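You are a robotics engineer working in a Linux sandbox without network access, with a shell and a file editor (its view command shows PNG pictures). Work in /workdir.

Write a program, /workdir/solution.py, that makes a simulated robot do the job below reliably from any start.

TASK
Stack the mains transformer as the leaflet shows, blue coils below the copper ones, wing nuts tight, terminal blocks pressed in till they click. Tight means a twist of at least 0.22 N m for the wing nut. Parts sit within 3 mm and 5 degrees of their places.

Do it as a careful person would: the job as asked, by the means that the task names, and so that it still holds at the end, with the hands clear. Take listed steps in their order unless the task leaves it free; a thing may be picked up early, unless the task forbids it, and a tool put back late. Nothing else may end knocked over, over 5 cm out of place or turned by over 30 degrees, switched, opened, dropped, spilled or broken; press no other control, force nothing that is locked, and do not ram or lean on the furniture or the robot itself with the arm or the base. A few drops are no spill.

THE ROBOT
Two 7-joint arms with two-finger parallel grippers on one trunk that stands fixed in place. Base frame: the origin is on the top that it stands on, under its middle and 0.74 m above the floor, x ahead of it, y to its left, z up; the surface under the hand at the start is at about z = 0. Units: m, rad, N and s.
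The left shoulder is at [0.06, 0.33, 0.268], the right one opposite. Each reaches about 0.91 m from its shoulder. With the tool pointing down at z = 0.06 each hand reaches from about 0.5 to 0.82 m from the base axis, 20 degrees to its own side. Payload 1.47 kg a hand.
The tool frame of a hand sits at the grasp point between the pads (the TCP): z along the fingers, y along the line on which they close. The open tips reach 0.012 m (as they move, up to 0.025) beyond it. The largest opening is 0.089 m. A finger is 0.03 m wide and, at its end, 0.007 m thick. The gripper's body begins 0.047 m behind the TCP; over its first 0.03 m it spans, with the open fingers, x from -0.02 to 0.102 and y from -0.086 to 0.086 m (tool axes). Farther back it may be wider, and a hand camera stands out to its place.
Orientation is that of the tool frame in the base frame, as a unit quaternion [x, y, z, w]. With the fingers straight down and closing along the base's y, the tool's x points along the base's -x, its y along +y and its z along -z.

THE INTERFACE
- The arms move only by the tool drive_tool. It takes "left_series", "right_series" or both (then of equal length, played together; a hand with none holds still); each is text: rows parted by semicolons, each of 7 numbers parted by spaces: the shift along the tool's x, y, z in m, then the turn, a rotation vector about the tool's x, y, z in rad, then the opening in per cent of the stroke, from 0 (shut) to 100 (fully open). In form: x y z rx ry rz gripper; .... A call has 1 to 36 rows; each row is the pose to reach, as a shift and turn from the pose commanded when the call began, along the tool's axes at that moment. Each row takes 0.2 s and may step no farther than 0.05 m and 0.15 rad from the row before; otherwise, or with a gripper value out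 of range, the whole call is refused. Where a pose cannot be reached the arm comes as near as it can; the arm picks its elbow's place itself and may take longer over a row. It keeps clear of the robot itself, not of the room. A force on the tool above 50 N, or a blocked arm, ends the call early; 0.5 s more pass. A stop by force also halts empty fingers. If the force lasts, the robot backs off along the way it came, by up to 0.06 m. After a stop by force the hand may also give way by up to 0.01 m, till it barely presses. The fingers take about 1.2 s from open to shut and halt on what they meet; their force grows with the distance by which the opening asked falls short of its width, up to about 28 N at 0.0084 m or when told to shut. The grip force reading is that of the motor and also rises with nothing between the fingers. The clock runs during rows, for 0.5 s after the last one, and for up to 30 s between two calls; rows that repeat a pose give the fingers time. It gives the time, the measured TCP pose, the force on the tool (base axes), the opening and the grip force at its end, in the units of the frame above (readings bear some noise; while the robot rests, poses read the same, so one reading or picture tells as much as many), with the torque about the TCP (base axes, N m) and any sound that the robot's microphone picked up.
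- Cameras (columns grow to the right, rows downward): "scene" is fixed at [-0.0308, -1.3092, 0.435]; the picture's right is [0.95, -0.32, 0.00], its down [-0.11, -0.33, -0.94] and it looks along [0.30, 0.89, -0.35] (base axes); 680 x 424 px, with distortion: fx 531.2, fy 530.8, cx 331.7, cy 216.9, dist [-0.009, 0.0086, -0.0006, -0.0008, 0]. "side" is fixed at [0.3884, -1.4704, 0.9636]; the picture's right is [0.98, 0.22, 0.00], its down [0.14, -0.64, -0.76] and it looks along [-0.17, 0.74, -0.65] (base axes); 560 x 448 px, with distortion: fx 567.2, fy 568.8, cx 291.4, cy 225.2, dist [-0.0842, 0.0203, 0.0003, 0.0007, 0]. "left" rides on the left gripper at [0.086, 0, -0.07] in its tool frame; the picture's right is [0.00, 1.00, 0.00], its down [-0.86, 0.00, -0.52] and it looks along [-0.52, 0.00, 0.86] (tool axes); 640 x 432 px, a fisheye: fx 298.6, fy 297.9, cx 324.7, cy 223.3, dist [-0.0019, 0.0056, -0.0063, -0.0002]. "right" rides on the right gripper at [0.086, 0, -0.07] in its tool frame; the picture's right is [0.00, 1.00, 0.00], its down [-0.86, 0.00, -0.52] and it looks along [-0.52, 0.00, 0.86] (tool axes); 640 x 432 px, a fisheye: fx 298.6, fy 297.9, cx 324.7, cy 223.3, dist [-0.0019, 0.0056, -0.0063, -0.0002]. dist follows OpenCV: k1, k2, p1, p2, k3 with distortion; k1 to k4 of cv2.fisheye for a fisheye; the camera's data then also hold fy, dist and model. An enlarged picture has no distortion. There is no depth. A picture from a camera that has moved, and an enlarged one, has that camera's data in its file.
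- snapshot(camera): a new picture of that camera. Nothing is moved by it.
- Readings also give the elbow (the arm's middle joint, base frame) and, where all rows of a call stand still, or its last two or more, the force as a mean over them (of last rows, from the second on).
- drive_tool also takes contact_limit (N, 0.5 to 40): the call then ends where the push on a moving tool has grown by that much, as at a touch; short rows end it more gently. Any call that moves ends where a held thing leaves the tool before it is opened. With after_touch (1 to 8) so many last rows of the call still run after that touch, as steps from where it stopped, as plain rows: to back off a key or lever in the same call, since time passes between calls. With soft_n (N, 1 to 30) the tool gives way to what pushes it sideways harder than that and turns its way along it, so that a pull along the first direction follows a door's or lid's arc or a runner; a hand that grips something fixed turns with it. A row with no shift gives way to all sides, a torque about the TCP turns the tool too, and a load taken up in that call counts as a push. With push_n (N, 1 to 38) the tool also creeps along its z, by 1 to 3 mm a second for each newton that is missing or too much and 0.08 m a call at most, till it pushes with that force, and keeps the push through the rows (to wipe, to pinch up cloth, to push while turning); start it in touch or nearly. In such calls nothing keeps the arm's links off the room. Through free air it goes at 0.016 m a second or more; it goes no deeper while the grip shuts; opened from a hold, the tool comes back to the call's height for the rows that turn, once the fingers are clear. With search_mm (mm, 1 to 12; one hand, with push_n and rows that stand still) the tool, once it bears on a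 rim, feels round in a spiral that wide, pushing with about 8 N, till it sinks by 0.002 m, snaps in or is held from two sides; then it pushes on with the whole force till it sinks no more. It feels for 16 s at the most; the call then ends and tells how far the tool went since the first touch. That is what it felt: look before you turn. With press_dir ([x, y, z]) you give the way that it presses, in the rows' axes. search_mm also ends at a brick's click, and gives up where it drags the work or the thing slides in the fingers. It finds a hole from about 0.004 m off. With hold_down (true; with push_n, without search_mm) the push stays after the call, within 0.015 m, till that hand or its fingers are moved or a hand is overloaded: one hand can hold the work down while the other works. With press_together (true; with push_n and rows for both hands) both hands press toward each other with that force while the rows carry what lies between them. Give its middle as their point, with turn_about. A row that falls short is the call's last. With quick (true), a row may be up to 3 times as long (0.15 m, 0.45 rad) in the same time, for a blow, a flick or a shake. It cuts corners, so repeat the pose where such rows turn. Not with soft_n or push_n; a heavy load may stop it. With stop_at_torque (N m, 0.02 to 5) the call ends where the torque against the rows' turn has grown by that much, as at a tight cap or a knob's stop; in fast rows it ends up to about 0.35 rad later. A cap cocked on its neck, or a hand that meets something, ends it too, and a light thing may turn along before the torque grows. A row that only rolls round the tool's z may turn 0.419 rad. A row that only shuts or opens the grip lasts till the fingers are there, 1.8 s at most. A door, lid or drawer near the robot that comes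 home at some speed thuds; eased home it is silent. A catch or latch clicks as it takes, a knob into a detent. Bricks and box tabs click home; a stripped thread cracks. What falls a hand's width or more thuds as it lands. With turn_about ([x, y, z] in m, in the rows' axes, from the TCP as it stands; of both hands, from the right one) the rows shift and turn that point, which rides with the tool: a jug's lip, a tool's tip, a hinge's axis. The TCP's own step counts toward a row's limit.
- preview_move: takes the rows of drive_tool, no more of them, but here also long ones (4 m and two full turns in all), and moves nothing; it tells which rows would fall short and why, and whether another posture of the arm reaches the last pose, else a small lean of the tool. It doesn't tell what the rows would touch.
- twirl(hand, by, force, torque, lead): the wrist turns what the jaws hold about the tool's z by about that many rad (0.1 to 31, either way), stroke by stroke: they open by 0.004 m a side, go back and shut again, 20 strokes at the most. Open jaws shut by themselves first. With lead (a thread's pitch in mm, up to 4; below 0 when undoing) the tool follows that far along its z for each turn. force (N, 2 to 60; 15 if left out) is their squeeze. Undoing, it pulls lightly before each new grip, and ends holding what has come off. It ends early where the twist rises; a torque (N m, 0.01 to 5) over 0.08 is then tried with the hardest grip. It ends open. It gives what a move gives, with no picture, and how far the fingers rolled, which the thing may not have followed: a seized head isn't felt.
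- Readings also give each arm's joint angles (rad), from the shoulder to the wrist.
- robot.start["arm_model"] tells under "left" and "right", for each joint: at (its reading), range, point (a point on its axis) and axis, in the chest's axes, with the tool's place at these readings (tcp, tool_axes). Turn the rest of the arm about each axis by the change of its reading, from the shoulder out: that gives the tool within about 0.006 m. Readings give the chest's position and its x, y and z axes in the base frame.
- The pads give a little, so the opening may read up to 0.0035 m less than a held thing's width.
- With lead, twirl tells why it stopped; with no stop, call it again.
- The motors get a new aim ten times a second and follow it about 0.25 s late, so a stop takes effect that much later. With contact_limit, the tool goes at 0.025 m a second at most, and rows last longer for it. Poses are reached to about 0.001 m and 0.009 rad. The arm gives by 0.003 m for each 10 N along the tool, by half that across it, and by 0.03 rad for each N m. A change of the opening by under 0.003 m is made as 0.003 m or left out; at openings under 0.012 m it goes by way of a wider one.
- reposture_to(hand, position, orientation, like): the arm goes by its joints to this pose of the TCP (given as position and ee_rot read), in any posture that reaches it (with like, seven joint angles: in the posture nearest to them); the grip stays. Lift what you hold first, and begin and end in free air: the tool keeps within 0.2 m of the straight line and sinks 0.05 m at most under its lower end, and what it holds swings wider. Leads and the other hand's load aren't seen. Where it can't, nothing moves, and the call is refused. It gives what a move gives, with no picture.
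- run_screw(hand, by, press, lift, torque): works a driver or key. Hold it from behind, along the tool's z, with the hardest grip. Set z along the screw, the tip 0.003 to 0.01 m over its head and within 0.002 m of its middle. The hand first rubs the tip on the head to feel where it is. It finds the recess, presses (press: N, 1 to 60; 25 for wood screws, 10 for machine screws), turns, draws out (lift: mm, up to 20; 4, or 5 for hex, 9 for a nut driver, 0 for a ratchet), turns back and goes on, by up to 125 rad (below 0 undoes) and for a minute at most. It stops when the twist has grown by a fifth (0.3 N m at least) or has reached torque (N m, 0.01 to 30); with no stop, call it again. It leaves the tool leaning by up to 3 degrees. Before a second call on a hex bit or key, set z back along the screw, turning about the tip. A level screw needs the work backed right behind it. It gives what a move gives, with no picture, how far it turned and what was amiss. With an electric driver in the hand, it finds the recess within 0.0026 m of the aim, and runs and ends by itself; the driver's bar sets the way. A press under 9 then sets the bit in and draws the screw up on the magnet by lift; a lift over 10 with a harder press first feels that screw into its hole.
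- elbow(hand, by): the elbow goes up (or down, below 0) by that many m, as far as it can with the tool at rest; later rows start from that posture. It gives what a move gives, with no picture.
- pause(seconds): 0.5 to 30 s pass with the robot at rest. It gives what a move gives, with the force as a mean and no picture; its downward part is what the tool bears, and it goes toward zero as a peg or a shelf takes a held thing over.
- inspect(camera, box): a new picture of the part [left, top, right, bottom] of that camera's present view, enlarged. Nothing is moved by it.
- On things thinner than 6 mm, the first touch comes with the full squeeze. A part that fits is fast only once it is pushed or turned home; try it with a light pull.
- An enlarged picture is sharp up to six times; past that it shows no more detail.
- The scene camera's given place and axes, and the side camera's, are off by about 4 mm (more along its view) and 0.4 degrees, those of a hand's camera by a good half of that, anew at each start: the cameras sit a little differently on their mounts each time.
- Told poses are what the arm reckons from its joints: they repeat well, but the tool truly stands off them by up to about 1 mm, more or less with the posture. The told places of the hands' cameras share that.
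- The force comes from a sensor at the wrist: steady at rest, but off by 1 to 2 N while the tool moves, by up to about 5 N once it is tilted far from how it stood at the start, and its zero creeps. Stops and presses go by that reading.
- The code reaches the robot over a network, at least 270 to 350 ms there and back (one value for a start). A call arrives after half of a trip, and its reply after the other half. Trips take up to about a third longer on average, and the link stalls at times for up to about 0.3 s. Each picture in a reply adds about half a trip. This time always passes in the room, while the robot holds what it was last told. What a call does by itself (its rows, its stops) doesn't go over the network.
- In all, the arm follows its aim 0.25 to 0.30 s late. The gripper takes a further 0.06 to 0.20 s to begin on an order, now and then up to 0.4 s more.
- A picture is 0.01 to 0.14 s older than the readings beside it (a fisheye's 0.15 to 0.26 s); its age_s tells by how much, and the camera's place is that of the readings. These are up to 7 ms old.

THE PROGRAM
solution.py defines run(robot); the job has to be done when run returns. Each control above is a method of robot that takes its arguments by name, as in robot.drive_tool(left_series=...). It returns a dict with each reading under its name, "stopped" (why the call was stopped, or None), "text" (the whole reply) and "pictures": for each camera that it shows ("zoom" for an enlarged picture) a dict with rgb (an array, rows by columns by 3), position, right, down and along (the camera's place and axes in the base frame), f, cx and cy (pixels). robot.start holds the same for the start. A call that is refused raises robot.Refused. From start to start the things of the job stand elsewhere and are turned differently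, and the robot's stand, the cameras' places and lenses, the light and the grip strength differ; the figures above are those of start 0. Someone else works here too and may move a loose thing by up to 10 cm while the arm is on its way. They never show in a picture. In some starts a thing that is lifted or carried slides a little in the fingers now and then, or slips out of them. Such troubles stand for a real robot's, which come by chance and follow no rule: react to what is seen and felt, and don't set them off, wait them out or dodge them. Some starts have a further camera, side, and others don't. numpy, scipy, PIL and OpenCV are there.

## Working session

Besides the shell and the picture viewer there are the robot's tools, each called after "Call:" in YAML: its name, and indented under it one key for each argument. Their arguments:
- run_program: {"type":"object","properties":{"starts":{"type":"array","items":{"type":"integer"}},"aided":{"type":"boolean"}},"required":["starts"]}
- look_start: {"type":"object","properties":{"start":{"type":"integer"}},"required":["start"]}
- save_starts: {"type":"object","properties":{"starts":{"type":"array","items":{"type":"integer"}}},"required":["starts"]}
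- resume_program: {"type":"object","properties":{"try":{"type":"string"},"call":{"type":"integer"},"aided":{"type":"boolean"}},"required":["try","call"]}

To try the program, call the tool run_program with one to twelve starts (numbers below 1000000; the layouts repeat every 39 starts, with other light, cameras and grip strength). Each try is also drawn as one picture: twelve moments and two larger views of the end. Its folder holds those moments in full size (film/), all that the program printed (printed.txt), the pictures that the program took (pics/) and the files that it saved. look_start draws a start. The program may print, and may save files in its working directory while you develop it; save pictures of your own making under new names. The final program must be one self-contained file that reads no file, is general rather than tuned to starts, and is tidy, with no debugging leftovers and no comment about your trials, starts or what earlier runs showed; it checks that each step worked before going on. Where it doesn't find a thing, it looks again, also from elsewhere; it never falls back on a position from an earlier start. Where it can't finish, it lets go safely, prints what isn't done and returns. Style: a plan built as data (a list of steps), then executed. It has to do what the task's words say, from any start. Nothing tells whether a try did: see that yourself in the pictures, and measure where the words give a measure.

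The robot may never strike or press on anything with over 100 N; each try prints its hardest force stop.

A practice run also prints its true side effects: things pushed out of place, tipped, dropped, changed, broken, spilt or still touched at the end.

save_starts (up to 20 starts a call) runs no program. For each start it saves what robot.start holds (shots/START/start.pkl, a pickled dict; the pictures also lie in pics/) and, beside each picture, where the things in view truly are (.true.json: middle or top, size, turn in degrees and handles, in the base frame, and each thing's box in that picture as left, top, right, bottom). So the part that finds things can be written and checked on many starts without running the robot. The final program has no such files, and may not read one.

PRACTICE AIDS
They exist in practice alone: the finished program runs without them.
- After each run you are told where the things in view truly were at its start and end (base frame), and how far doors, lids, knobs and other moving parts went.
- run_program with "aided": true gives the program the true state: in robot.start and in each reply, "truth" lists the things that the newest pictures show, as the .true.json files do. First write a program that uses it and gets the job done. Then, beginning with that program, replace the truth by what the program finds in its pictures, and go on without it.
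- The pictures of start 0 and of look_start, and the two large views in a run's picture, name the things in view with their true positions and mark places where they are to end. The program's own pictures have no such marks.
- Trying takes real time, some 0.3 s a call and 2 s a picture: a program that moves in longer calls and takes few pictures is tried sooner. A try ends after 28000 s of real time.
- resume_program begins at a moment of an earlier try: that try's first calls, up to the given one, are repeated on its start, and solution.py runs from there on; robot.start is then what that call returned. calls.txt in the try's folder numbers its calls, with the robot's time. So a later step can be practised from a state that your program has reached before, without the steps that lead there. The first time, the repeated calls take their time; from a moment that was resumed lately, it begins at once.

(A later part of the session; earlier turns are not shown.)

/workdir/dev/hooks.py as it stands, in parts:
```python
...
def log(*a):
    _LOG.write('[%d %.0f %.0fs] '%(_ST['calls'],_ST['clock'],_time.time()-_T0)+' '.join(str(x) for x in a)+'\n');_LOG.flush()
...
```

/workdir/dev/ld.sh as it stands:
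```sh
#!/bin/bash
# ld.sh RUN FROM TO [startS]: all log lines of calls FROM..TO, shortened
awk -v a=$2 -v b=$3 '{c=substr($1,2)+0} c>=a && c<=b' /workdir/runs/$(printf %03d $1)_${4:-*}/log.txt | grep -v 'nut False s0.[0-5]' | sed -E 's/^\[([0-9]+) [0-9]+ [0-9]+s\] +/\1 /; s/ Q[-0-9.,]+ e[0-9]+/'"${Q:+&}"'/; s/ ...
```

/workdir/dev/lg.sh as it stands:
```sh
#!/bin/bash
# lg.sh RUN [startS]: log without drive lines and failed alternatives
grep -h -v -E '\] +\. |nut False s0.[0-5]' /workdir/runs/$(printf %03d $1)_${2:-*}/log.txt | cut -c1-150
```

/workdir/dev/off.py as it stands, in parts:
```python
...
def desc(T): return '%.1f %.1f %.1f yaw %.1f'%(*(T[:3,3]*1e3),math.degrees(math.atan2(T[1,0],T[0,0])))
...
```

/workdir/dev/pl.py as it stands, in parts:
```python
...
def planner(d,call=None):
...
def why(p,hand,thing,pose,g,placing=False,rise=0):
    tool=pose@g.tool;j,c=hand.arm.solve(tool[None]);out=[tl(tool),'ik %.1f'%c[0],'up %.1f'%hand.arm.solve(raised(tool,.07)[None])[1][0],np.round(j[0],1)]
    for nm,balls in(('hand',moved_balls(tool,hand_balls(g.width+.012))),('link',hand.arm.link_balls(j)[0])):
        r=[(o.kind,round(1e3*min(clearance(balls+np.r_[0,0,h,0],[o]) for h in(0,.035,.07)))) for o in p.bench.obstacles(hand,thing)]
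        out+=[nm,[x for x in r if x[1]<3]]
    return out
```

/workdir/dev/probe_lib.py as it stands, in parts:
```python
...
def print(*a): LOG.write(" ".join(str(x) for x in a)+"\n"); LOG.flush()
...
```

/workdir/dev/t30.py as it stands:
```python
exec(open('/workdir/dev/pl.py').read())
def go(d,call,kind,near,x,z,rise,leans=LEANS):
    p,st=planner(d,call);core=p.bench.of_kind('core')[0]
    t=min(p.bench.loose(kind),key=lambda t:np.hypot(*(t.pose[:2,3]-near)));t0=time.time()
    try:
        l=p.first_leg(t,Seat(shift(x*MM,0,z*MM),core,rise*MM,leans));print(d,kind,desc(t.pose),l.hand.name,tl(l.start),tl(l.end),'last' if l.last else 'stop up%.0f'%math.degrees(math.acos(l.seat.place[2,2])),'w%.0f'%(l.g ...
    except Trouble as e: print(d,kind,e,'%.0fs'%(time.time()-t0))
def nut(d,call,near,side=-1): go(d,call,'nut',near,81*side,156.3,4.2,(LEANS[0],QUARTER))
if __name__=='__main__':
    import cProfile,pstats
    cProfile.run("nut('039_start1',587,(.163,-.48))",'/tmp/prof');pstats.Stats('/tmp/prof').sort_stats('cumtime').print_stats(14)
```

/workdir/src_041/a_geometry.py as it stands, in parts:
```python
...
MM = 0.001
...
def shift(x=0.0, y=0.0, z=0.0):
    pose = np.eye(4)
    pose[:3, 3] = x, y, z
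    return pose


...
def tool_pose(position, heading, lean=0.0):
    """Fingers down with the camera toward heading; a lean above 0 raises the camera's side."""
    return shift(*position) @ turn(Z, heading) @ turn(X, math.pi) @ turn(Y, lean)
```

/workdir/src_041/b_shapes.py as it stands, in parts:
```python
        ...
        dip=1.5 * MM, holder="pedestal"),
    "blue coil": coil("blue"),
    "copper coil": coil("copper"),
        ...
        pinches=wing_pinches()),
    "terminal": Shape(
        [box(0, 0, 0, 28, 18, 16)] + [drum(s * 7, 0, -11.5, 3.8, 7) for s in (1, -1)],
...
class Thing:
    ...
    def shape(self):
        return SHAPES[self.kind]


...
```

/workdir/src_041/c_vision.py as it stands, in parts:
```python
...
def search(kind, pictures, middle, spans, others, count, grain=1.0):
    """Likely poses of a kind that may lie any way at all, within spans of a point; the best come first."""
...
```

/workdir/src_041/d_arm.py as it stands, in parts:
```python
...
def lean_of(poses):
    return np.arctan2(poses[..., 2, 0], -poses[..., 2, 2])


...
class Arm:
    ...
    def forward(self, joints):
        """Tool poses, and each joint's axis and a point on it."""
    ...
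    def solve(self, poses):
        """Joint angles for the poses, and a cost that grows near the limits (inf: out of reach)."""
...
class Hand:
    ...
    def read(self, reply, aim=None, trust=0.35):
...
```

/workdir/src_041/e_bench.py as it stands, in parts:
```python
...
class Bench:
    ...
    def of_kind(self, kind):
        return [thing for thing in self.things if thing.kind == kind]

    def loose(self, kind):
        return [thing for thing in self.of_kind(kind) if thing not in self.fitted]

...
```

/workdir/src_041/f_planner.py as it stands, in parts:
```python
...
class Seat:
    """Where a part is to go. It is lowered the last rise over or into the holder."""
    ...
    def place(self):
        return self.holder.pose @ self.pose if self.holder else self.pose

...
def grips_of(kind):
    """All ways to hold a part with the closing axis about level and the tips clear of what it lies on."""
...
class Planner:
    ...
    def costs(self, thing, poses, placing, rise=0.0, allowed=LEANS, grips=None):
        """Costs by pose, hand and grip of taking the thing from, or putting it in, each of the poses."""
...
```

```bash
cd /workdir && W=170 bash dev/ld.sh 41 730 817 start49 | grep -v "CALIB"
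```

```text
730 . r 2  (377.3 -578.4 62.3 h60 l-0) op 63.3 g0 F [0.2, 1.3, -1.5] Tz -0.02  
731 measure#105 nut True s0.78 (378.1 -572.4 8.0 y-30.2 t18.3) moved [-1.85  1.96  0.  ] 0.2deg
731 measure#108 nut True s0.78 (378.1 -572.4 8.0 y-30.2 t18.3) moved [-1.85  1.96  0.  ] 0.2deg
731 LEG nut (378.1 -572.4 8.0 y-30.2 t18.3) right w39 (374.0 -575.8 27.5 h-120 l-0) -> (358.3 -230.8 161.4 h127 l90) last 2.9s
733 . r 29  (442.2 -304.6 205.8 h127 l90) op 63.3 g0 F [3.7, 0.1, -3.5] Tz 0.39  
736 . r 6  (406.7 -369.4 206.7 h127 l90) op 63.3 g0 F [3.6, 0.1, -3.2] Tz 0.38  
737 measure#111 core True s0.73 (360.2 -135.4 0.3 y80.0 t0.0) moved [0.01 0.1  0.32] 0.2deg
739 . r 36  (416.6 -578.1 128.5 h-29 l-0) op 51.3 g0 F [0.1, 1.2, -1.3] Tz -0.01  
740 . r 15  (367.8 -573.3 97.3 h-120 l0) op 51.3 g0 F [0.0, 0.9, -1.3] Tz -0.03  
741 measure#112 nut True s0.89 (378.0 -572.0 8.0 y-29.6 t18.3) moved [-0.13  0.37  0.  ] 0.6deg
742 . r 2  (370.1 -573.1 71.9 h-119 l0) op 51.3 g0 F [-0.2, 0.9, -1.2] Tz -0.02  
743 . r 15 {'cl': 3} (374.1 -575.9 32.5 h-119 l0) op 51.3 g0 F [-0.1, 1.0, -1.1] Tz -0.03  
744 . r 18 {'cl': 2} (374.0 -575.8 25.8 h-119 l0) op 51.3 g0 F [0.1, 1.3, -0.9] Tz -0.04 stop 16 (right)
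745 . r 2  (374.2 -575.7 26.8 h-119 l0) op 38.4 g28 F [-2.3, 1.3, 1.9] Tz -0.02  
746 . r 2  (374.1 -575.4 65.5 h-119 l-0) op 38.4 g28 F [-0.4, 1.3, -1.5] Tz -0.03  
748 . r 36  (413.0 -547.0 101.8 h-35 l0) op 26.5 g0 F [0.6, 1.0, -1.5] Tz -0.01 stop 13 (right): the held thing left the tool; the commanded pose is now the measured one 
748 TROUBLE in swing : the nut slipped from the fingers
749 . r 2  (413.1 -547.0 101.7 h-35 l0) op 44.4 g0 F [0.0, 1.1, -1.4] Tz -0.02  
750 . r 3  (412.3 -547.0 171.7 h-35 l0) op 44.4 g0 F [0.0, 1.4, -1.8] Tz -0.02  
750 > seek
752 . r 20  (413.5 -510.6 320.0 h83 l-0) op 88.8 g0 F [-0.2, 0.9, -1.6] Tz -0.02  
755 . r 24  (437.3 -540.6 333.9 h8 l26) op 88.8 g0 F [-1.1, 0.5, -1.7] Tz -0.04  
758 . r 19  (422.9 -574.7 419.7 h-66 l-0) op 88.8 g0 F [0.2, 1.0, -1.7] Tz -0.02  
761 . r 15  (384.4 -564.4 315.3 h-140 l-9) op 88.8 g0 F [-0.2, 0.7, -1.7] Tz -0.03  
762 SEARCH#115 nut [ 408.87 -544.15   82.94] 4 views
762 GUESSES ['429 -512 10 s0.98', '397 -720 6 s0.41', '256 -720 4 s0.38', '412 -541 10 s0.18']
764 . r 36  (428.5 -511.8 210.2 h88 l0) op 88.8 g0 F [0.0, 1.3, -1.9] Tz -0.02  
767 . r 16  (428.5 -511.3 210.4 h14 l26) op 88.8 g0 F [-1.1, 0.6, -1.7] Tz -0.05  
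770 . r 20  (428.4 -511.9 309.9 h-60 l0) op 88.8 g0 F [-0.3, 1.4, -1.7] Tz -0.02  
773 . r 15  (427.7 -511.5 210.0 h-135 l-9) op 88.8 g0 F [-0.3, 1.0, -1.6] Tz -0.03  
774 LOCATE#116 nut guess (428.5 -511.7 9.7 y-174.6 t16.6) -> (428.3 -511.6 8.0 y-174.7 t18.3) slant 0 s0.84 4 views 15s None
774 LEG nut (428.3 -511.6 8.0 y-174.7 t18.3) right w39 (429.7 -506.4 27.4 h95 l0) -> (357.9 -230.7 161.7 h127 l90) last 2.5s
776 . r 36  (545.2 -488.2 206.9 h107 l-0) op 88.8 g0 F [0.1, 1.3, -1.6] Tz -0.02  
777 . r 14  (459.6 -291.5 206.5 h127 l59) op 88.8 g0 F [2.2, 1.1, -2.8] Tz 0.27  
780 . r 8  (406.9 -369.4 207.8 h127 l90) op 88.8 g0 F [3.0, 0.3, -3.4] Tz 0.33  
781 measure#117 core True s0.85 (359.9 -135.5 -0.1 y80.1 t0.2) moved [-0.33 -0.07 -0.06] 0.2deg
783 . r 17  (436.3 -506.0 96.7 h95 l0) op 50.8 g0 F [0.2, 1.5, -1.5] Tz 0.0  
784 measure#118 nut True s0.96 (428.3 -511.8 8.0 y-174.6 t18.3) moved [-0.08 -0.19  0.  ] 0.1deg
784 measure#119 nut True s0.63 (428.2 -511.8 8.0 y-172.3 t0.0) moved [-0.13 -0.21 -0.  ] 2.4deg
785 . r 2  (433.0 -506.3 71.4 h95 l0) op 50.8 g0 F [0.1, 1.1, -1.4] Tz 0.0  
786 . r 15 {'cl': 3} (430.2 -506.4 31.8 h95 l-0) op 50.8 g0 F [0.0, 1.2, -1.5] Tz 0.0  
787 . r 18 {'cl': 2} (430.1 -506.2 27.9 h95 l-0) op 50.8 g0 F [-0.1, 1.3, -1.4] Tz 0.0 stop 10 (right)
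788 . r 2  (430.5 -507.3 33.4 h96 l-0) op 26.0 g5 F [-2.4, 1.1, 3.0] Tz 0.0 stop 2 (right): the held thing left the tool; the commanded pose is now the measured one 
789 . r 2  (430.8 -507.2 33.6 h96 l-0) op 50.8 g0 F [-0.2, 1.3, -2.0] Tz 0.0  
790 . r 3  (436.4 -505.1 95.3 h96 l0) op 50.8 g0 F [-0.2, 1.0, -1.8] Tz 0.0  
790 TROUBLE in take : the fingers did not close on the nut
790 LEG nut (428.3 -511.8 8.0 y-174.6 t18.3) right w39 (429.7 -506.6 27.5 h95 l-0) -> (357.8 -230.4 161.5 h127 l90) last 4.0s
792 . r 17  (461.6 -327.7 204.5 h127 l90) op 50.8 g0 F [2.9, -0.1, -3.4] Tz 0.28  
795 . r 6  (407.0 -368.9 206.3 h127 l90) op 50.8 g0 F [2.9, 0.2, -3.6] Tz 0.31  
796 measure#121 core True s0.67 (360.0 -134.7 0.0 y80.0 t0.1) moved [0.13 0.75 0.05] 0.1deg
798 . r 17  (436.0 -507.2 97.6 h95 l-0) op 50.8 g0 F [0.1, 1.4, -1.4] Tz 0.01  
799 measure#122 nut True s0.96 (434.3 -511.1 8.0 y-177.5 t18.3) moved [6.06 0.69 0.  ] 2.9deg
800 . r 2  (440.3 -505.3 72.0 h93 l-0) op 50.8 g0 F [-0.4, 1.2, -1.4] Tz 0.01  
801 . r 15 {'cl': 3} (435.7 -505.5 31.7 h93 l0) op 50.8 g0 F [-0.1, 1.5, -1.9] Tz 0.02  
802 . r 18 {'cl': 2} (436.2 -505.7 30.2 h93 l0) op 50.8 g0 F [-0.4, 1.5, -1.0] Tz 0.01 stop 6 (right)
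803 . r 3  (442.3 -505.1 97.3 h93 l-0) op 50.8 g0 F [-0.5, 1.2, -1.5] Tz 0.0  
803 TROUBLE in take : the fingers met something beside the nut
803 LEG nut (434.3 -511.1 8.0 y-177.5 t18.3) right w39 (436.0 -506.0 27.5 h93 l-0) -> (357.5 -230.0 161.4 h127 l90) last 7.2s
805 . r 17  (460.2 -327.8 206.9 h127 l90) op 50.8 g0 F [2.9, 0.3, -3.4] Tz 0.34  
808 . r 7  (406.0 -369.2 206.5 h127 l90) op 50.8 g0 F [3.1, 0.2, -3.4] Tz 0.34  
809 measure#125 core True s0.73 (360.3 -135.3 0.1 y80.0 t0.0) moved [ 0.28 -0.59  0.1 ] 0.1deg
811 . r 17  (443.1 -506.2 97.1 h92 l-0) op 50.8 g0 F [-0.1, 1.3, -1.7] Tz 0.01  
812 measure#126 nut True s0.95 (434.3 -511.5 8.0 y-177.3 t18.3) moved [-0.07 -0.38  0.  ] 0.2deg
812 measure#127 nut True s0.61 (434.3 -511.4 8.0 y-175.1 t0.0) moved [-0.06 -0.36 -0.  ] 2.4deg
813 . r 2  (440.4 -505.7 72.7 h93 l0) op 50.8 g0 F [0.0, 1.0, -1.3] Tz 0.01  
814 . r 15 {'cl': 3} (436.3 -506.1 31.4 h93 l0) op 50.8 g0 F [0.1, 1.5, -1.6] Tz 0.01  
815 . r 17 {'cl': 2} (436.3 -505.7 30.1 h93 l0) op 50.8 g0 F [-0.2, 1.5, -0.9] Tz 0.02 stop 6 (right)
816 . r 3  (442.5 -505.2 97.6 h93 l0) op 50.8 g0 F [-0.2, 1.3, -1.7] Tz 0.0  
816 TROUBLE in take : the fingers met something beside the nut
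816 LEG nut (434.3 -511.5 8.0 y-177.3 t18.3) right w39 (435.9 -506.4 27.5 h93 l-0) -> (358.1 -230.5 161.5 h127 l90) last 8.9s
```

```bash
cd /workdir && cat > /tmp/a.py <<'E'
exec(open('/workdir/dev/t30.py').read().split("if __name__")[0])
p,st=planner('041_start45',237);core=p.bench.of_kind('core')[0]
t=p.bench.loose('blue coil')[0];print(desc(t.pose))
seat=Seat(shift(-38*MM,0,54*MM),core,63*MM)
seats=[replace(seat,pose=seat.pose@s) for s in t.shape.alike]
ends=p.costs(t,[s.place for s in seats],True,seat.rise,seat.leans);print(ends.min((0,2)))
for g in grips_of('blue coil'):
    T=seat.place@g.tool
    if abs(T[2,1])<.1 and abs(lean_of(T))<.6 and abs(T[1,1])>.9 and T[2,3]>.06:
        print(why(p,p.hands[0],t,seat.place,g))
L=p.hands[1]
for pos in [(354.4,-250.1,190.6),(370,-339,190.6)]:
    T=tool_pose(np.array(pos)*MM,math.radians(-169));j,c=L.arm.solve(T[None]);print(c,j,np.linalg.norm(L.arm.forward(j)[2][0,5]-L.arm.base),L.arm.base)
p,st=planner('041_start49',816);t=p.bench.loose('nut')[0]
print([(x.kind,desc(x.pose)) for x in p.bench.things if x.kind in('board','nut','terminal')])
c=p.costs(t,[t.pose],False)[0]
for h,g in zip(*np.where(np.isfinite(c))): print(c[h,g],why(p,p.hands[h],t,t.pose,grips_of('nut')[g]))
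E
python3 /tmp/a.py
```

```text
358.1 168.0 14.0 yaw 5.8
[ inf 1.12]
['(328.1 -300.3 67.8 h-169 l-30)', 'ik inf', 'up inf', array([ 0.1, -1.9,  0.1,  3.1,  0.1,  1.2,  3. ]), 'hand', [('robot', -1), ('core', -12)], 'link', []]
['(329.5 -300.0 66.3 h-169 l-15)', 'ik inf', 'up inf', array([ 0.1, -0.5,  0. ,  3.1,  0.1,  0.2,  3. ]), 'hand', [('core', -1)], 'link', [('robot', 1)]]
['(332.9 -299.4 63.0 h-169 l-0)', 'ik inf', 'up inf', array([ 0.1, -0.3,  0. ,  2.9,  0. ,  0.5,  3. ]), 'hand', [], 'link', []]
['(336.3 -298.8 66.3 h-169 l15)', 'ik inf', 'up inf', array([ 0.1, -0.1,  0. ,  2.7, -0. ,  0.9,  3. ]), 'hand', [], 'link', []]
['(337.7 -298.5 67.8 h-169 l30)', 'ik inf', 'up inf', array([ 0.1,  0.1, -0. ,  2.4, -0. ,  1.1,  3. ]), 'hand', [('core', 0)], 'link', []]
['(337.7 -298.5 67.8 h11 l-30)', 'ik 0.0', 'up 0.0', array([ 0.1,  0.1, -0. ,  2.4, -0. ,  1.1, -0. ]), 'hand', [('core', -21)], 'link', []]
['(336.3 -298.8 66.3 h11 l-15)', 'ik 0.0', 'up 0.0', array([ 0.1, -0.1, -0. ,  2.7, -0. ,  0.9, -0. ]), 'hand', [('core', -25)], 'link', []]
['(332.9 -299.4 63.0 h11 l0)', 'ik 0.3', 'up 0.1', array([ 0.1, -0.3, -0. ,  2.9, -0. ,  0.5, -0.1]), 'hand', [('core', -3)], 'link', []]
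['(329.5 -300.0 66.3 h11 l15)', 'ik inf', 'up 0.6', array([ 0.1, -0.5, -0. ,  3.1,  0.1,  0.2, -0.1]), 'hand', [('core', -1)], 'link', [('robot', 1)]]
['(328.1 -300.3 67.8 h11 l30)', 'ik inf', 'up inf', array([ 0.1, -1.9,  0.1,  3.1,  0.1,  1.2, -0.1]), 'hand', [('robot', -1), ('core', -12)], 'link', []]
[0.1] [[ 1.1   0.68  0.    1.19 -0.    1.27 -1.85]] 0.5988608868210372 [0.06 0.33 0.27]
[inf] [[ 1.14  1.03 -0.    0.6   0.    1.48 -1.81]] 0.6456105303374526 [0.06 0.33 0.27]
[('board', '321.2 -399.3 0.0 yaw -90.0'), ('terminal', '125.4 -133.7 9.0 yaw 103.9'), ('terminal', '169.5 -346.6 9.0 yaw -125.9'), ('nut', '374.4 -55.0 148.6 yaw -16.2'), ('nut', '434.3 -511.5 8.0 yaw -177.3')]
8.297486163627156 ['(435.7 -506.4 25.5 h-87 l0)', 'ik 0.0', 'up 0.0', array([-0.4,  0.3, -0. ,  2.4, -0.1,  0.6,  1.2]), 'hand', [('room', 0)], 'link', []]
2.4099135178826154 ['(435.9 -506.4 27.5 h-87 l0)', 'ik 0.0', 'up 0.0', array([-0.4,  0.3, -0. ,  2.4, -0.1,  0.6,  1.2]), 'hand', [('room', 2)], 'link', []]
8.413873365506298 ['(435.7 -506.4 25.5 h93 l-0)', 'ik 0.1', 'up 0.1', array([-0.4,  0.3, -0. ,  2.4, -0.1,  0.6, -2. ]), 'hand', [('room', 0)], 'link', []]
2.5263007197617577 ['(435.9 -506.4 27.5 h93 l-0)', 'ik 0.1', 'up 0.1', array([-0.4,  0.3, -0. ,  2.4, -0.1,  0.6, -2. ]), 'hand', [('room', 2)], 'link', []]
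```

View /workdir/runs/041_start49/film.png

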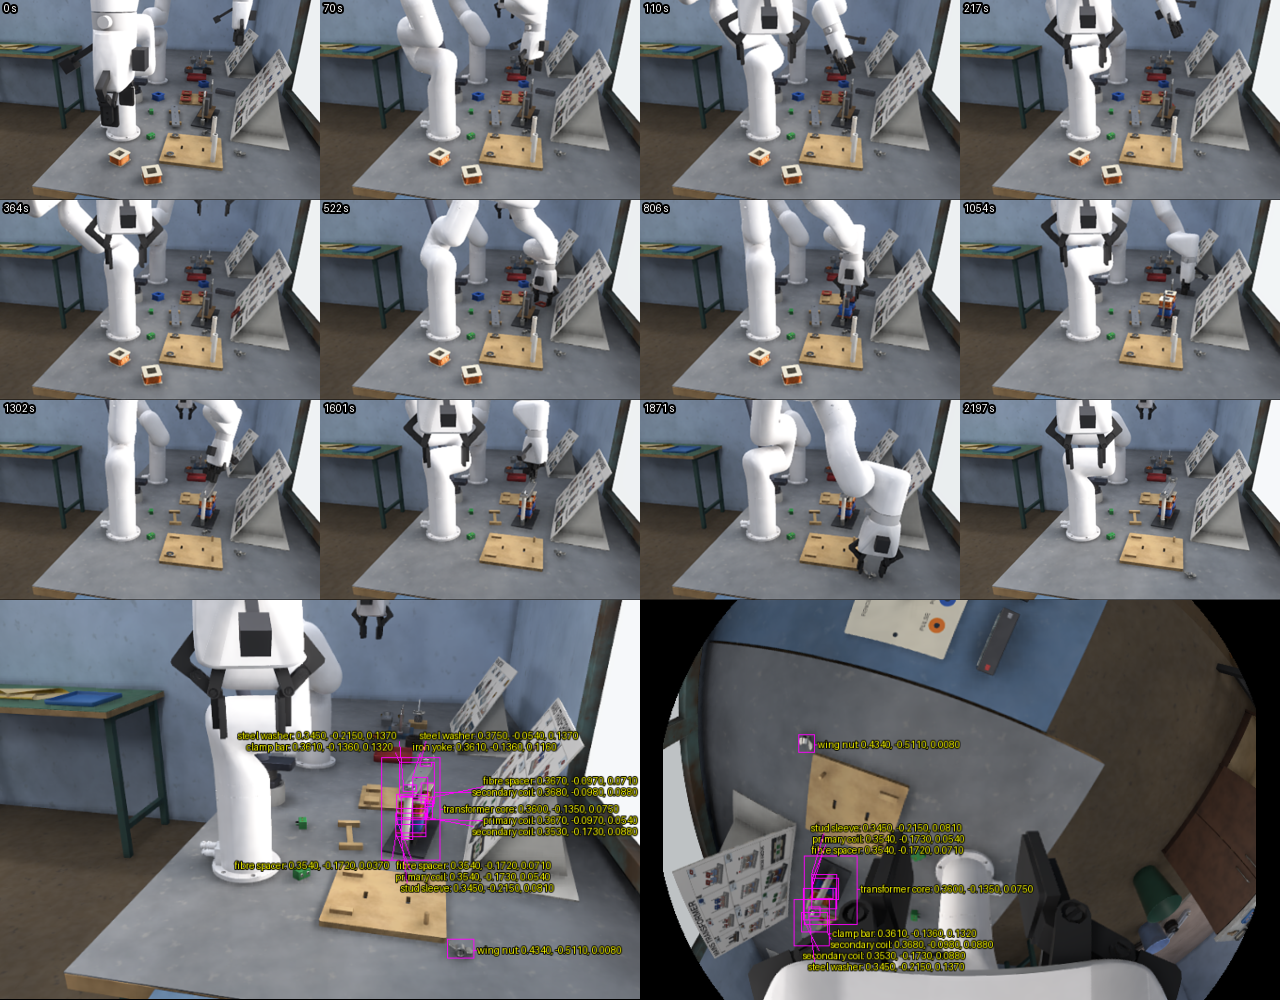

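```bash
cd /workdir && cat > /tmp/a.py <<'E'
exec(open('/workdir/dev/t30.py').read().split("if __name__")[0])
import re
p,st=planner('041_start45',237);L=p.hands[1]
qs=[]
for f in glob.glob('/workdir/runs/0[34]*/log.txt'):
    for l in open(f):
        m=re.search(r' Q([-0-9.,]+) ',l)
        if m:
            q=[float(x) for x in m[1].split(',')]
            if q[3]<1.0: qs.append((q[3],f.split('/')[3],'reach' in l))
import collections
print(sorted(collections.Counter((q,r) for q,f,r in qs).items()))
for q4 in (.5,.6,.7,.75,.8,.9,1.0,1.2):
    j=np.array([[1,1,0,q4,0,1.4,0.]]);print(q4,np.linalg.norm(L.arm.forward(j)[2][0,5]-L.arm.base))
print(L.arm.low,L.arm.high)
for x,y in ((376.6,-338.3),(370,-339),(369,-338)):
    T=tool_pose(np.array((x,y,190))*MM,math.radians(-169));j,c=L.arm.solve(T[None]);print(c,j,np.linalg.norm(L.arm.forward(j)[2][0,5]-L.arm.base))
E
python3 /tmp/a.py
```

```text
[((0.4, False), 3), ((0.4, True), 3), ((0.7, False), 22), ((0.7, True), 2), ((0.8, False), 25), ((0.9, False), 17), ((0.9, True), 1)]
0.5 0.648027426631641
0.6 0.6456108862013137
0.7 0.6415917840997537
0.75 0.6389843205343542
0.8 0.6359803843653903
0.9 0.6287910244082181
1.0 0.6200420878340996
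1.2 0.5979590407902411
[-2.97 -1.94 -2.97  0.03 -2.97 -1.58 -2.97] [2.97 1.98 2.97 3.08 2.97 3.03 2.97]
[inf] [[ 1.13  1.04 -0.    0.6   0.    1.48 -1.82]] 0.6456105122766481
[inf] [[ 1.14  1.04 -0.    0.6   0.    1.48 -1.81]] 0.6456105211913721
[inf] [[ 1.14  1.04 -0.    0.6   0.    1.48 -1.81]] 0.6456105266600602
```

```bash
cd /workdir && bash dev/lg.sh 41 start13 | grep -A22 "TROUBLE.*beside the copper" | head -60 | cut -c1-140; n=$(grep "TROUBLE.*stops short" runs/041_start13/log.txt | head -1 | sed 's/^.//; s/ .*//'); W=150 bash dev/ld.sh 41 $((n-10)) $((n+22)) start13
```

```text
[247 566 536s] TROUBLE in take : the fingers met something beside the copper coil
[247 566 539s] LEG copper coil (140.8 -219.3 14.0 y56.6 t0.0) left w50 (143.5 -215.2 28.4 h57 l-30) -> (144.2 115.4 28.4 h-30 l-30) stop 2.4
[254 588 546s]   measure#37 copper coil False s0.08 (140.8 -219.3 14.0 y56.6 t0.0) moved [0. 0. 0.] 0.0deg
[254 588 546s]   measure#38 copper coil False s0.14 (140.8 -219.3 14.0 y56.6 t0.0) moved [0. 0. 0.] 0.0deg
[254 588 546s] TROUBLE in take : the copper coil is not where it was
[254 588 546s]  > seek
[274 636 562s] SEARCH#39 copper coil [ 140.81 -219.29   14.02] 4 views
[274 636 587s]   GUESSES ['129 -167 16 s1.06', '140 -219 13 s0.08']
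[286 680 608s] LOCATE#40 copper coil guess (128.7 -167.4 15.7 y-28.7 t1.2) -> (128.9 -166.9 14.0 y-118.9 t0.0) slant 0 s1.05 4 views 6s None
[286 680 609s] LEG copper coil (128.9 -166.9 14.0 y-118.9 t0.0) left w50 (130.6 -163.9 26.9 h61 l-15) -> (410.7 -77.3 100.9 h7 l-15) last 1.
[295 709 618s]   measure#41 core True s0.87 (369.8 -83.1 -0.2 y6.9 t0.3) moved [ 0.12 -0.68 -0.19] 0.3deg
[298 716 621s]   measure#42 copper coil True s1.00 (129.4 -167.1 14.0 y-118.9 t0.0) moved [ 0.47 -0.24  0.04] 0.0deg
[306 736 629s]   LOAD#43 copper coil held s1.15 [-0.1   0.04 -0.29] [ 0.07 -0.09 -0.03]
[307 736 630s]   measure#44 core True s0.86 (370.0 -83.0 -0.2 y6.9 t0.2) moved [ 0.25  0.09 -0.17] 0.2deg
[319 755 647s]   measure#45 core True s0.89 (370.0 -83.1 -0.2 y6.9 t0.1) moved [-0.03 -0.06 -0.21] 0.1deg
[322 759 649s]   LOAD#46 copper coil held s1.15 [-0.22 -0.11 -0.42] [-0.02 -0.2   0.04]
[323 759 651s]   measure#47 core True s0.90 (370.0 -82.9 0.1 y6.9 t0.1) moved [0.04 0.14 0.08] 0.1deg
[329 774 661s]  > put
[332 777 663s]   LOAD#48 copper coil held s1.14 [-0.2   0.31 -0.46] [ 0.05 -0.2   0.  ]
[339 789 668s]   measure#49 copper coil True s1.07 (320.8 17.8 14.0 y-149.8 t0.0) moved [0.75 0.03 0.04] 0.2deg
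[339 789 668s] LEG copper coil (320.8 17.8 14.0 y-149.8 t0.0) right w50 (320.8 17.8 23.7 h120 l-0) -> (407.9 -78.2 97.7 h7 l-0) last 0.2s
[348 809 676s]   measure#50 core True s0.86 (369.3 -82.2 -0.8 y7.0 t0.1) moved [-0.69  0.74 -0.8 ] 0.1deg
[352 816 679s]   measure#51 copper coil True s1.00 (319.6 18.6 14.1 y-149.6 t0.0) moved [-1.11  0.77  0.02] 0.2deg
2 . r 27  (183.5 -646.8 360.6 h-69 l0) op 88.8 g0 F [0.0, 0.1, -0.2] Tz 0.0  
4 . l 32  (329.5 170.3 379.8 h-0 l15) op 88.8 g0 F [0.1, 0.0, 0.0] Tz 0.0  
7 . l 16  (360.0 400.2 380.8 h0 l15) op 88.8 g0 F [-0.1, -0.2, 0.3] Tz 0.01  
10 . l 14  (182.8 646.8 359.4 h69 l-0) op 88.8 g0 F [0.0, -0.2, 0.2] Tz 0.0  
12 . r 17  (329.4 -800.2 379.6 h0 l15) op 88.8 g0 F [0.0, 0.1, -0.3] Tz -0.02  
15 . r 14  (330.3 -549.6 379.2 h0 l15) op 88.8 g0 F [0.3, 0.2, -0.3] Tz -0.02  
18 . r 16  (359.9 -300.7 379.8 h-0 l15) op 88.8 g0 F [0.1, 0.0, -0.2] Tz -0.02  
21 . r 15  (329.4 -49.5 380.3 h0 l15) op 88.8 g0 F [-0.1, -0.2, -0.1] Tz 0.0  
22 FIND core ['(369.6 -82.1 -0.0 y7.0 t0.0) 0.76']
22 FIND bar ['(223.9 -65.8 16.0 y85.7 t0.0) 1.07']
22 FIND spacer ['(256.3 125.5 20.0 y81.9 t0.0) 0.99', '(339.3 113.4 20.0 y82.1 t0.0) 0.98', '(268.3 208.1 20.0 y81.7 t0.0) 0.98', '(351.1 196.2 20.0 y
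22 FIND blue coil ['(141.8 204.7 14.0 y52.9 t0.0) 1.01', '(442.4 224.8 14.0 y34.2 t0.0) 1.01']
```

```bash
cd /workdir && W=140 bash dev/ld.sh 41 305 328 start13 | grep -v measure; echo; W=140 bash dev/ld.sh 41 240 247 start13; grep -n "stops short\|not fit" runs/041_start1[89]/log.txt
```

```text
305 . l 26  (410.4 -78.3 140.6 h7 l-15) op 50.0 g26 F [-0.4, -0.3, -2.1] Tz -0.01  
306 LOAD#43 copper coil held s1.15 [-0.1   0.04 -0.29] [ 0.07 -0.09 -0.03]
308 . l 19 {'cl': 6} (411.1 -78.1 122.5 h7 l-15) op 50.0 g26 F [-0.2, -0.2, -1.9] Tz 0.0  
309 . l 6 {'cl': 7} (410.7 -77.8 112.3 h7 l-15) op 50.0 g26 F [-1.9, 1.4, 0.4] Tz 0.06 stop 6 (left)
310 . l 3 {'cl': 7} (410.8 -77.8 112.2 h7 l-15) op 50.0 g26 F [-1.8, 1.1, 0.6] Tz 0.04 stop 3 (left)
311 . l 15 {'cl': 3} (410.8 -77.6 112.2 h7 l-15) op 50.0 g26 F [-0.3, -0.1, -0.4] Tz 0.02 stop 2 (left)
312 . l 15 {'cl': 3} (410.7 -77.4 112.3 h7 l-15) op 50.0 g26 F [-0.2, 0.0, -0.8] Tz 0.01 stop 2 (left)
313 . l 3  (411.2 -77.5 163.8 h7 l-15) op 50.0 g26 F [-0.2, -0.2, -2.1] Tz 0.0  
315 . l 5  (387.1 -125.9 193.1 h7 l-15) op 50.0 g27 F [-0.2, -0.1, -2.0] Tz 0.01  
318 . l 6  (376.0 -37.2 193.2 h7 l-15) op 50.0 g26 F [-0.2, -0.3, -2.1] Tz 0.0  
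321 . l 7  (411.1 -77.7 141.2 h7 l-15) op 50.0 g26 F [-0.2, -0.2, -2.1] Tz 0.01  
322 LOAD#46 copper coil held s1.15 [-0.22 -0.11 -0.42] [-0.02 -0.2   0.04]
324 . l 20 {'cl': 6} (410.6 -78.1 123.2 h7 l-15) op 50.0 g26 F [-0.2, 0.0, -2.0] Tz 0.01  
325 . l 6 {'cl': 7} (410.7 -78.3 112.2 h7 l-15) op 50.0 g26 F [-0.2, -0.1, -2.0] Tz 0.0 stop 6 (left)
326 . l 3 {'cl': 7} (410.9 -78.4 112.1 h7 l-15) op 50.0 g26 F [-1.7, 1.2, 0.4] Tz 0.04 stop 3 (left)
327 . l 15 {'cl': 3} (411.1 -78.4 112.3 h7 l-15) op 50.0 g26 F [-0.5, -0.2, -1.8] Tz 0.0 stop 4 (left)
328 . l 15 {'cl': 3} (411.0 -78.5 112.4 h7 l-15) op 50.0 g26 F [-0.3, -0.1, -1.8] Tz 0.01 stop 4 (left)

240 . r 2  (331.9 -86.5 160.4 h-173 l0) op 74.4 g0 F [0.0, 0.1, -0.1] Tz -0.01  
241 measure#35 spacer True s1.10 (331.8 -87.0 70.9 y-173.2 t0.1) moved [-0.11  0.08  0.01] 0.3deg
241 LEG copper coil (141.3 -219.2 14.0 y56.5 t0.0) right w50 (143.9 -215.2 28.4 h56 l-30) -> (322.4 22.0 28.4 h60 l-30) stop 1.0s
243 . r 32  (144.1 -215.2 98.1 h56 l-30) op 62.5 g0 F [-0.3, 0.7, -0.4] Tz 0.05  
244 measure#36 copper coil True s1.04 (140.8 -219.3 14.0 y56.6 t0.0) moved [-0.45 -0.06  0.02] 0.1deg
245 . r 2  (144.3 -215.1 73.5 h57 l-30) op 62.5 g0 F [-0.1, 0.6, -0.3] Tz 0.03  
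246 . r 15 {'cl': 3} (143.7 -215.4 45.4 h57 l-30) op 62.5 g0 F [-0.3, 0.5, -0.3] Tz 0.04 stop 12 (right)
247 . r 3  (143.6 -215.7 98.6 h56 l-30) op 62.5 g0 F [-0.3, 0.5, -0.2] Tz 0.04  
247 TROUBLE in take : the fingers met something beside the copper coil
247 LEG copper coil (140.8 -219.3 14.0 y56.6 t0.0) left w50 (143.5 -215.2 28.4 h57 l-30) -> (144.2 115.4 28.4 h-30 l-30) stop 2.4s
```

```bash
cd /workdir && bash dev/lg.sh 41 start18 | grep "LEG nut\|TROUB\|LOAD.*nut\|LOCATE\|tighten" | cut -c1-160; bash dev/lg.sh 41 start19 | grep -n "washer\|LEG nut\|TROUB\|LOCATE" | cut -c1-160
```

```text
[466 1016 780s] LEG nut (380.1 -400.0 18.0 y-65.8 t0.0) right w39 (375.5 -402.0 37.3 h-156 l-0) -> (330.6 -28.0 159.9 h-94 l90) last 2.5s
[475 1040 791s] TROUBLE in take : the nut lies a little differently
[475 1040 795s] LEG nut (381.4 -401.9 18.0 y-65.7 t18.3) right w39 (377.6 -405.6 37.4 h-156 l0) -> (325.9 -28.1 160.0 h-81 l90) last 4.8s
[492 1088 815s]   LOAD#86 nut held s0.79 [0.07 0.47 0.09] [ 0.44  0.11 -0.65]
[495 1091 819s]   LOAD#88 nut held s0.79 [0.14 0.41 0.14] [ 0.48  0.09 -0.7 ]
[508 1110 836s]   LOAD#91 nut SLID s0.84 [-0.6   0.31  0.94] [ 1.18  3.89 -1.38]
[511 1113 839s]   LOAD#93 nut held s0.97 [0.29 0.24 0.27] [ 0.39 -0.17 -0.45]
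[519 1132 852s]   LOAD#95 nut held s1.01 [-0.16 -0.08 -0.16] [ 0.47  0.1  -0.77]
[526 1144 862s] LEG nut (181.5 16.0 8.0 y-176.5 t18.3) right w39 (179.3 20.8 27.5 h93 l0) -> (194.2 116.9 26.5 h-169 l62) stop 4.6s
[539 1174 874s]   LOAD#102 nut held s0.87 [ 0.24 -0.62  0.23] [ 0.25  0.05 -0.34]
[546 1186 878s] LEG nut (185.9 113.2 10.5 y-90.2 t0.0) right w39 (185.9 113.2 34.8 h-0 l0) -> (329.4 -44.8 180.2 h56 l0) last 0.2s
[564 1220 892s]   LOAD#114 nut held s1.05 [-0.06  0.32 -0.12] [-0.29 -0.03  0.21]
[569 1232 901s]  > tighten
[650 1388 1108s] LEG nut (215.1 -401.6 8.0 y-35.9 t0.0) right w14 (221.3 -400.9 35.3 h-45 l-30) -> (426.2 -246.8 35.3 h-45 l-30) stop 8.5s
[661 1420 1122s]   LOAD#130 nut held s0.41 [0.19 0.36 0.13] [ 0.11 -0.03  0.13]
[668 1432 1132s] LEG nut (421.5 -249.7 8.0 y-44.9 t18.3) right w39 (419.2 -254.5 27.4 h-135 l-0) -> (329.8 -223.3 161.3 h129 l90) last 3.7s
[685 1482 1149s] TROUBLE in take : the fingers did not close on the nut
[685 1482 1154s] LEG nut (422.1 -249.3 8.0 y-45.7 t18.3) right w39 (419.8 -254.1 27.4 h-136 l-0) -> (328.6 -224.2 160.9 h128 l90) last 5.3s
[702 1535 1171s] TROUBLE in take : the fingers did not close on the nut
[702 1535 1184s] LEG nut (427.0 -251.4 8.0 y-46.4 t18.3) right w39 (424.7 -256.2 27.4 h-136 l-0) -> (328.5 -224.5 160.8 h128 l90) last 12.8s
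[722 1602 1210s]   LOAD#148 nut held s1.00 [-0.53  0.   -0.51] [ 0.35 -0.08 -0.62]
[725 1606 1215s]   LOAD#151 nut held s1.02 [-0.42  0.05 -0.4 ] [ 0.35 -0.08 -0.56]
[728 1614 1225s] TROUBLE in deliver : the nut slipped from the fingers
[765 1730 1331s] LOCATE#156 nut guess (318.1 -208.5 158.1 y-157.9 t1.9) -> (316.8 -209.5 155.3 y6.8 t0.0) slant 0 s0.73 4 views 24s None
[765 1730 1331s]  > tighten
[848 1906 1528s]  > tighten
[858 1924 1540s]  > tighten
[871 1953 1562s] TROUBLE in take : the terminal lies a little differently
[946 2125 1654s] TROUBLE in take : the terminal lies a little differently
14:[50 120 249s] FIND washer ['(253.1 -324.7 19.5 y0.0 t0.0) 0.64', '(233.7 -442.7 19.5 y-0.0 t0.0) 0.52']
96:[388 850 721s] LEG washer (253.1 -324.7 19.5 y0.0 t0.0) right w24 (249.2 -324.7 43.5 h0 l-15) -> (445.6 -143.7 160.7 h29 l-15) last 1.3s
98:[400 878 732s]   measure#68 washer True s1.05 (251.1 -325.1 19.5 y0.0 t0.0) moved [-2.   -0.42 -0.  ] 0.0deg
99:[408 893 740s]   LOAD#69 washer SLID s0.97 [0.5  0.17 2.77] [ 0.26  1.64 -0.08]
101:[411 896 743s]   LOAD#71 washer held s0.92 [-0.09 -0.02 -0.1 ] [ 0.06 -0.09 -0.02]
104:[449 964 827s]   LOAD#74 washer SLID s0.92 [ 3.26 -0.34 -4.29] [ 0.06 -0.15 -0.02]
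106:[452 966 830s]   LOAD#76 washer held s0.92 [0.09 0.16 0.06] [ 0.04 -0.16 -0.01]
108:[461 983 848s]   measure#78 washer True s0.64 (448.9 -142.1 136.5 y29.1 t0.1) moved [-0.16 -0.12  0.  ] 0.2deg
109:[461 983 848s]   measure#79 washer True s0.64 (448.9 -142.1 136.5 y29.1 t0.1) moved [-0.16 -0.12  0.  ] 0.2deg
110:[461 983 848s] LEG washer (233.7 -442.7 19.5 y-0.0 t0.0) right w24 (230.3 -440.7 43.5 h-30 l-15) -> (283.6 -141.8 160.2 h29 l-15) last 0.7s
112:[470 996 855s]   measure#81 washer True s1.04 (231.7 -442.9 19.5 y0.0 t0.0) moved [-2.04 -0.22 -0.  ] 0.0deg
113:[478 1011 862s]   LOAD#82 washer held s0.78 [-0.61 -0.09 -0.49] [-0.11  0.03  0.03]
115:[487 1027 879s]   measure#84 washer True s0.98 (286.4 -141.3 136.4 y59.3 t0.1) moved [-0.19 -0.93 -0.  ] 0.0deg
116:[487 1027 881s] LEG nut (416.4 179.5 8.0 y-115.2 t0.0) right w39 (414.5 180.4 28.2 h155 l-15) -> (448.9 -122.2 158.1 h-91 l75) last 1.6s
118:[498 1056 892s] TROUBLE in take : the nut is not where it was
122:[527 1144 970s] LOCATE#93 nut guess (221.1 -0.6 9.4 y-125.7 t43.1) -> (216.2 28.1 18.0 y-62.2 t0.0) slant 0 s0.06 4 views 14s None
123:[543 1198 1002s] LOCATE#94 nut guess (222.6 112.5 17.4 y-54.8 t46.4) -> (243.1 131.0 24.7 y-0.3 t24.1) slant 24 s0.28 4 views 14s None
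124:[558 1245 1029s] LOCATE#95 nut guess (353.9 387.0 14.0 y91.9 t15.8) -> (351.5 412.8 17.1 y-103.2 t45.8) slant 46 s0.21 4 views 12s None
125:[570 1281 1055s] LOCATE#96 nut guess (370.5 120.6 18.6 y91.2 t21.2) -> (361.9 106.9 18.5 y92.9 t0.0) slant 0 s0.19 4 views 15s None
138:[686 1726 1395s] LOCATE#103 nut guess (156.4 -249.8 9.5 y117.9 t5.5) -> (156.8 -249.8 8.0 y117.8 t0.0) slant 0 s0.78 4 views 20s None
139:[686 1726 1398s] LEG nut (156.8 -249.8 8.0 y117.8 t0.0) right w39 (162.0 -247.0 29.5 h28 l-30) -> (448.9 -120.7 161.4 h-90 l60) last 3.3s
153:[799 1971 1633s] LEG nut (159.3 -459.1 8.0 y-93.5 t0.0) right w39 (155.2 -458.9 29.5 h-3 l-30) -> (477.9 -437.3 29.5 h-60 l-30) stop 8.6s
159:[821 2025 1657s] LEG nut (483.2 -440.8 8.0 y-149.2 t18.3) right w39 (482.2 -435.5 27.5 h121 l0) -> (281.5 -119.9 161.2 h-74 l90) last 4.1s
188:[961 2316 1893s] TROUBLE in take : the terminal lies a little differently
275:[1036 2478 1979s] TROUBLE in take : the terminal lies a little differently
```

```bash
cd /workdir && W=140 bash dev/ld.sh 41 486 520 start18 | grep -v "measure"; echo; W=170 bash dev/ld.sh 41 714 730 start18 | grep -v "measure"; echo;  W=140 bash dev/ld.sh 41 836 850 start19 | grep -v "measure"
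```

```text
486 . r 15 {'cl': 3} (378.7 -406.1 41.8 h-156 l-0) op 50.7 g0 F [0.1, 0.1, -0.5] Tz 0.01  
487 . r 18 {'cl': 2} (378.9 -406.2 36.2 h-156 l-0) op 50.7 g0 F [-0.1, 0.4, -0.1] Tz 0.02 stop 16 (right)
488 . r 2  (378.9 -406.1 36.9 h-156 l-0) op 38.4 g28 F [0.7, -0.3, 1.9] Tz 0.03  
489 . r 2  (378.0 -405.7 75.8 h-156 l-0) op 38.4 g28 F [0.1, 0.7, -0.8] Tz 0.0  
491 . r 32  (326.8 -27.3 176.3 h-81 l90) op 38.4 g28 F [-0.6, -0.4, 1.3] Tz 0.13  
492 LOAD#86 nut held s0.79 [0.07 0.47 0.09] [ 0.44  0.11 -0.65]
494 . r 2  (326.8 -25.7 176.1 h-82 l90) op 38.4 g28 F [-0.3, -0.3, 1.0] Tz 0.08  
495 LOAD#88 nut held s0.79 [0.14 0.41 0.14] [ 0.48  0.09 -0.7 ]
497 . r 19 {'cl': 3} (327.2 -26.0 163.3 h-82 l90) op 38.4 g28 F [-0.3, -1.0, 1.6] Tz 0.1 stop 17 (right)
498 . r 6 {'cl': 3} (327.3 -25.8 163.1 h-82 l90) op 38.4 g28 F [-0.8, -1.3, 1.7] Tz 0.1 stop 4 (right)
499 . r 2  (327.1 -25.7 199.9 h-82 l90) op 38.4 g28 F [-0.4, -0.5, 1.1] Tz 0.09  
501 . r 8  (291.8 50.4 205.8 h-81 l58) op 38.4 g28 F [0.2, -0.6, 0.6] Tz 0.03  
504 . r 7  (354.9 90.6 206.3 h-81 l59) op 38.4 g28 F [0.1, -0.5, 0.6] Tz 0.04  
507 . r 8  (326.6 -26.0 175.9 h-82 l90) op 38.4 g28 F [-0.4, -0.4, 1.1] Tz 0.08  
508 LOAD#91 nut SLID s0.84 [-0.6   0.31  0.94] [ 1.18  3.89 -1.38]
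510 . r 2  (326.5 -24.9 178.2 h-82 l86) op 38.4 g28 F [-0.1, -0.3, 1.0] Tz 0.04  
511 LOAD#93 nut held s0.97 [0.29 0.24 0.27] [ 0.39 -0.17 -0.45]
513 . r 20 {'cl': 3} (327.2 -25.4 166.0 h-83 l86) op 38.4 g28 F [-0.3, -0.8, 1.0] Tz 0.1 stop 16 (right)
514 . r 7 {'cl': 3} (327.8 -25.6 166.0 h-83 l86) op 38.4 g28 F [-0.3, -1.0, 1.4] Tz 0.05 stop 4 (right)
515 . r 2  (326.8 -25.0 201.1 h-83 l86) op 38.4 g28 F [-0.3, -0.4, 1.0] Tz 0.07  
515 > put
517 . r 36  (185.9 45.1 102.6 h72 l-0) op 38.4 g28 F [0.2, -0.1, -0.5] Tz 0.02  
518 . r 4  (177.3 18.5 64.0 h82 l-3) op 38.4 g28 F [0.5, -0.4, -0.6] Tz 0.03  
519 LOAD#95 nut held s1.01 [-0.16 -0.08 -0.16] [ 0.47  0.1  -0.77]
520 . r 9 {'cl': 7} (177.9 19.0 32.3 h82 l-3) op 38.1 g26 F [0.4, -0.1, -0.7] Tz 0.02  

714 . r 2  (432.2 -262.4 71.8 h-136 l0) op 51.3 g0 F [0.3, 0.5, -0.1] Tz 0.01  
715 . r 15 {'cl': 3} (429.2 -259.2 31.1 h-136 l0) op 51.3 g0 F [0.2, 0.6, -0.1] Tz 0.01  
716 . r 17 {'cl': 2} (429.2 -259.0 26.3 h-135 l0) op 51.3 g1 F [0.6, 0.6, 1.0] Tz 0.01 stop 13 (right)
717 . r 2  (429.9 -259.5 27.4 h-136 l0) op 38.4 g28 F [1.0, -0.6, 2.7] Tz -0.01  
718 . r 2  (428.4 -258.6 66.1 h-136 l0) op 38.4 g28 F [0.7, 0.5, -0.2] Tz 0.01  
720 . r 36  (469.8 -358.0 139.6 h89 l-0) op 38.4 g28 F [0.5, 0.6, -0.4] Tz 0.0  
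721 . r 22  (329.4 -225.2 177.8 h128 l90) op 38.4 g28 F [-0.8, 2.5, 0.3] Tz 0.03  
722 LOAD#148 nut held s1.00 [-0.53  0.   -0.51] [ 0.35 -0.08 -0.62]
724 . r 2  (328.2 -224.8 177.7 h127 l90) op 38.4 g28 F [-0.6, 2.2, 0.4] Tz 0.02  
725 LOAD#151 nut held s1.02 [-0.42  0.05 -0.4 ] [ 0.35 -0.08 -0.56]
727 . r 19 {'cl': 3} (328.1 -224.7 164.5 h127 l90) op 38.4 g28 F [-0.9, 2.3, 0.2] Tz -0.02 stop 17 (right)
728 . r 6 {'cl': 3} (330.4 -224.2 163.3 h127 l90) op 27.6 g4 F [5.6, 6.0, -2.5] Tz -0.16 stop 5 (right)
728 TROUBLE in deliver : the nut slipped from the fingers
729 . r 2  (331.3 -224.0 164.3 h127 l90) op 43.5 g0 F [-0.7, 2.3, 0.3] Tz 0.01  
730 . r 2  (328.5 -225.5 179.2 h127 l90) op 43.5 g0 F [-0.5, 2.3, 0.4] Tz 0.03  
730 > seek

836 . r 17 {'cl': 2} (481.4 -436.1 24.8 h121 l0) op 51.3 g0 F [0.8, 0.1, 0.2] Tz -0.02 stop 16 (right)
837 . r 2  (481.6 -435.7 25.9 h121 l-0) op 38.4 g27 F [1.8, -0.3, 2.6] Tz -0.02  
838 . r 2  (480.7 -435.3 64.8 h121 l0) op 38.4 g26 F [0.6, 0.2, -0.2] Tz 0.0  
840 . r 36  (403.5 -27.4 138.8 h-63 l0) op 38.4 g27 F [0.6, 0.1, -0.1] Tz -0.01  
841 . r 21  (281.4 -122.7 176.5 h-74 l90) op 38.4 g27 F [0.7, 0.2, -0.2] Tz -0.12  
842 LOAD#132 nut held s1.03 [ 0.03 -0.23  0.06] [0.03 0.05 0.25]
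844 . r 19 {'cl': 3} (281.6 -122.6 161.1 h-74 l90) op 38.4 g27 F [0.6, 0.4, 0.3] Tz -0.1 stop 19 (right)
845 . r 4 {'cl': 3} (281.6 -122.6 161.1 h-74 l90) op 38.4 g27 F [0.7, 0.4, 0.4] Tz -0.1 stop 4 (right)
846 . r 2  (281.1 -123.6 161.0 h-74 l90) op 44.7 g0 F [0.6, 0.4, 0.1] Tz -0.12  
847 . r 2  (281.6 -123.4 200.7 h-74 l90) op 44.7 g0 F [0.6, 0.2, -0.1] Tz -0.12  
848 . r 2  (281.7 -123.3 200.5 h-74 l90) op 62.7 g0 F [0.5, 0.3, 0.0] Tz -0.12  
848 > tighten
850 . r 36  (266.1 -617.6 348.3 h-79 l-0) op 62.7 g0 F [0.4, -0.2, 0.3] Tz -0.02  
```

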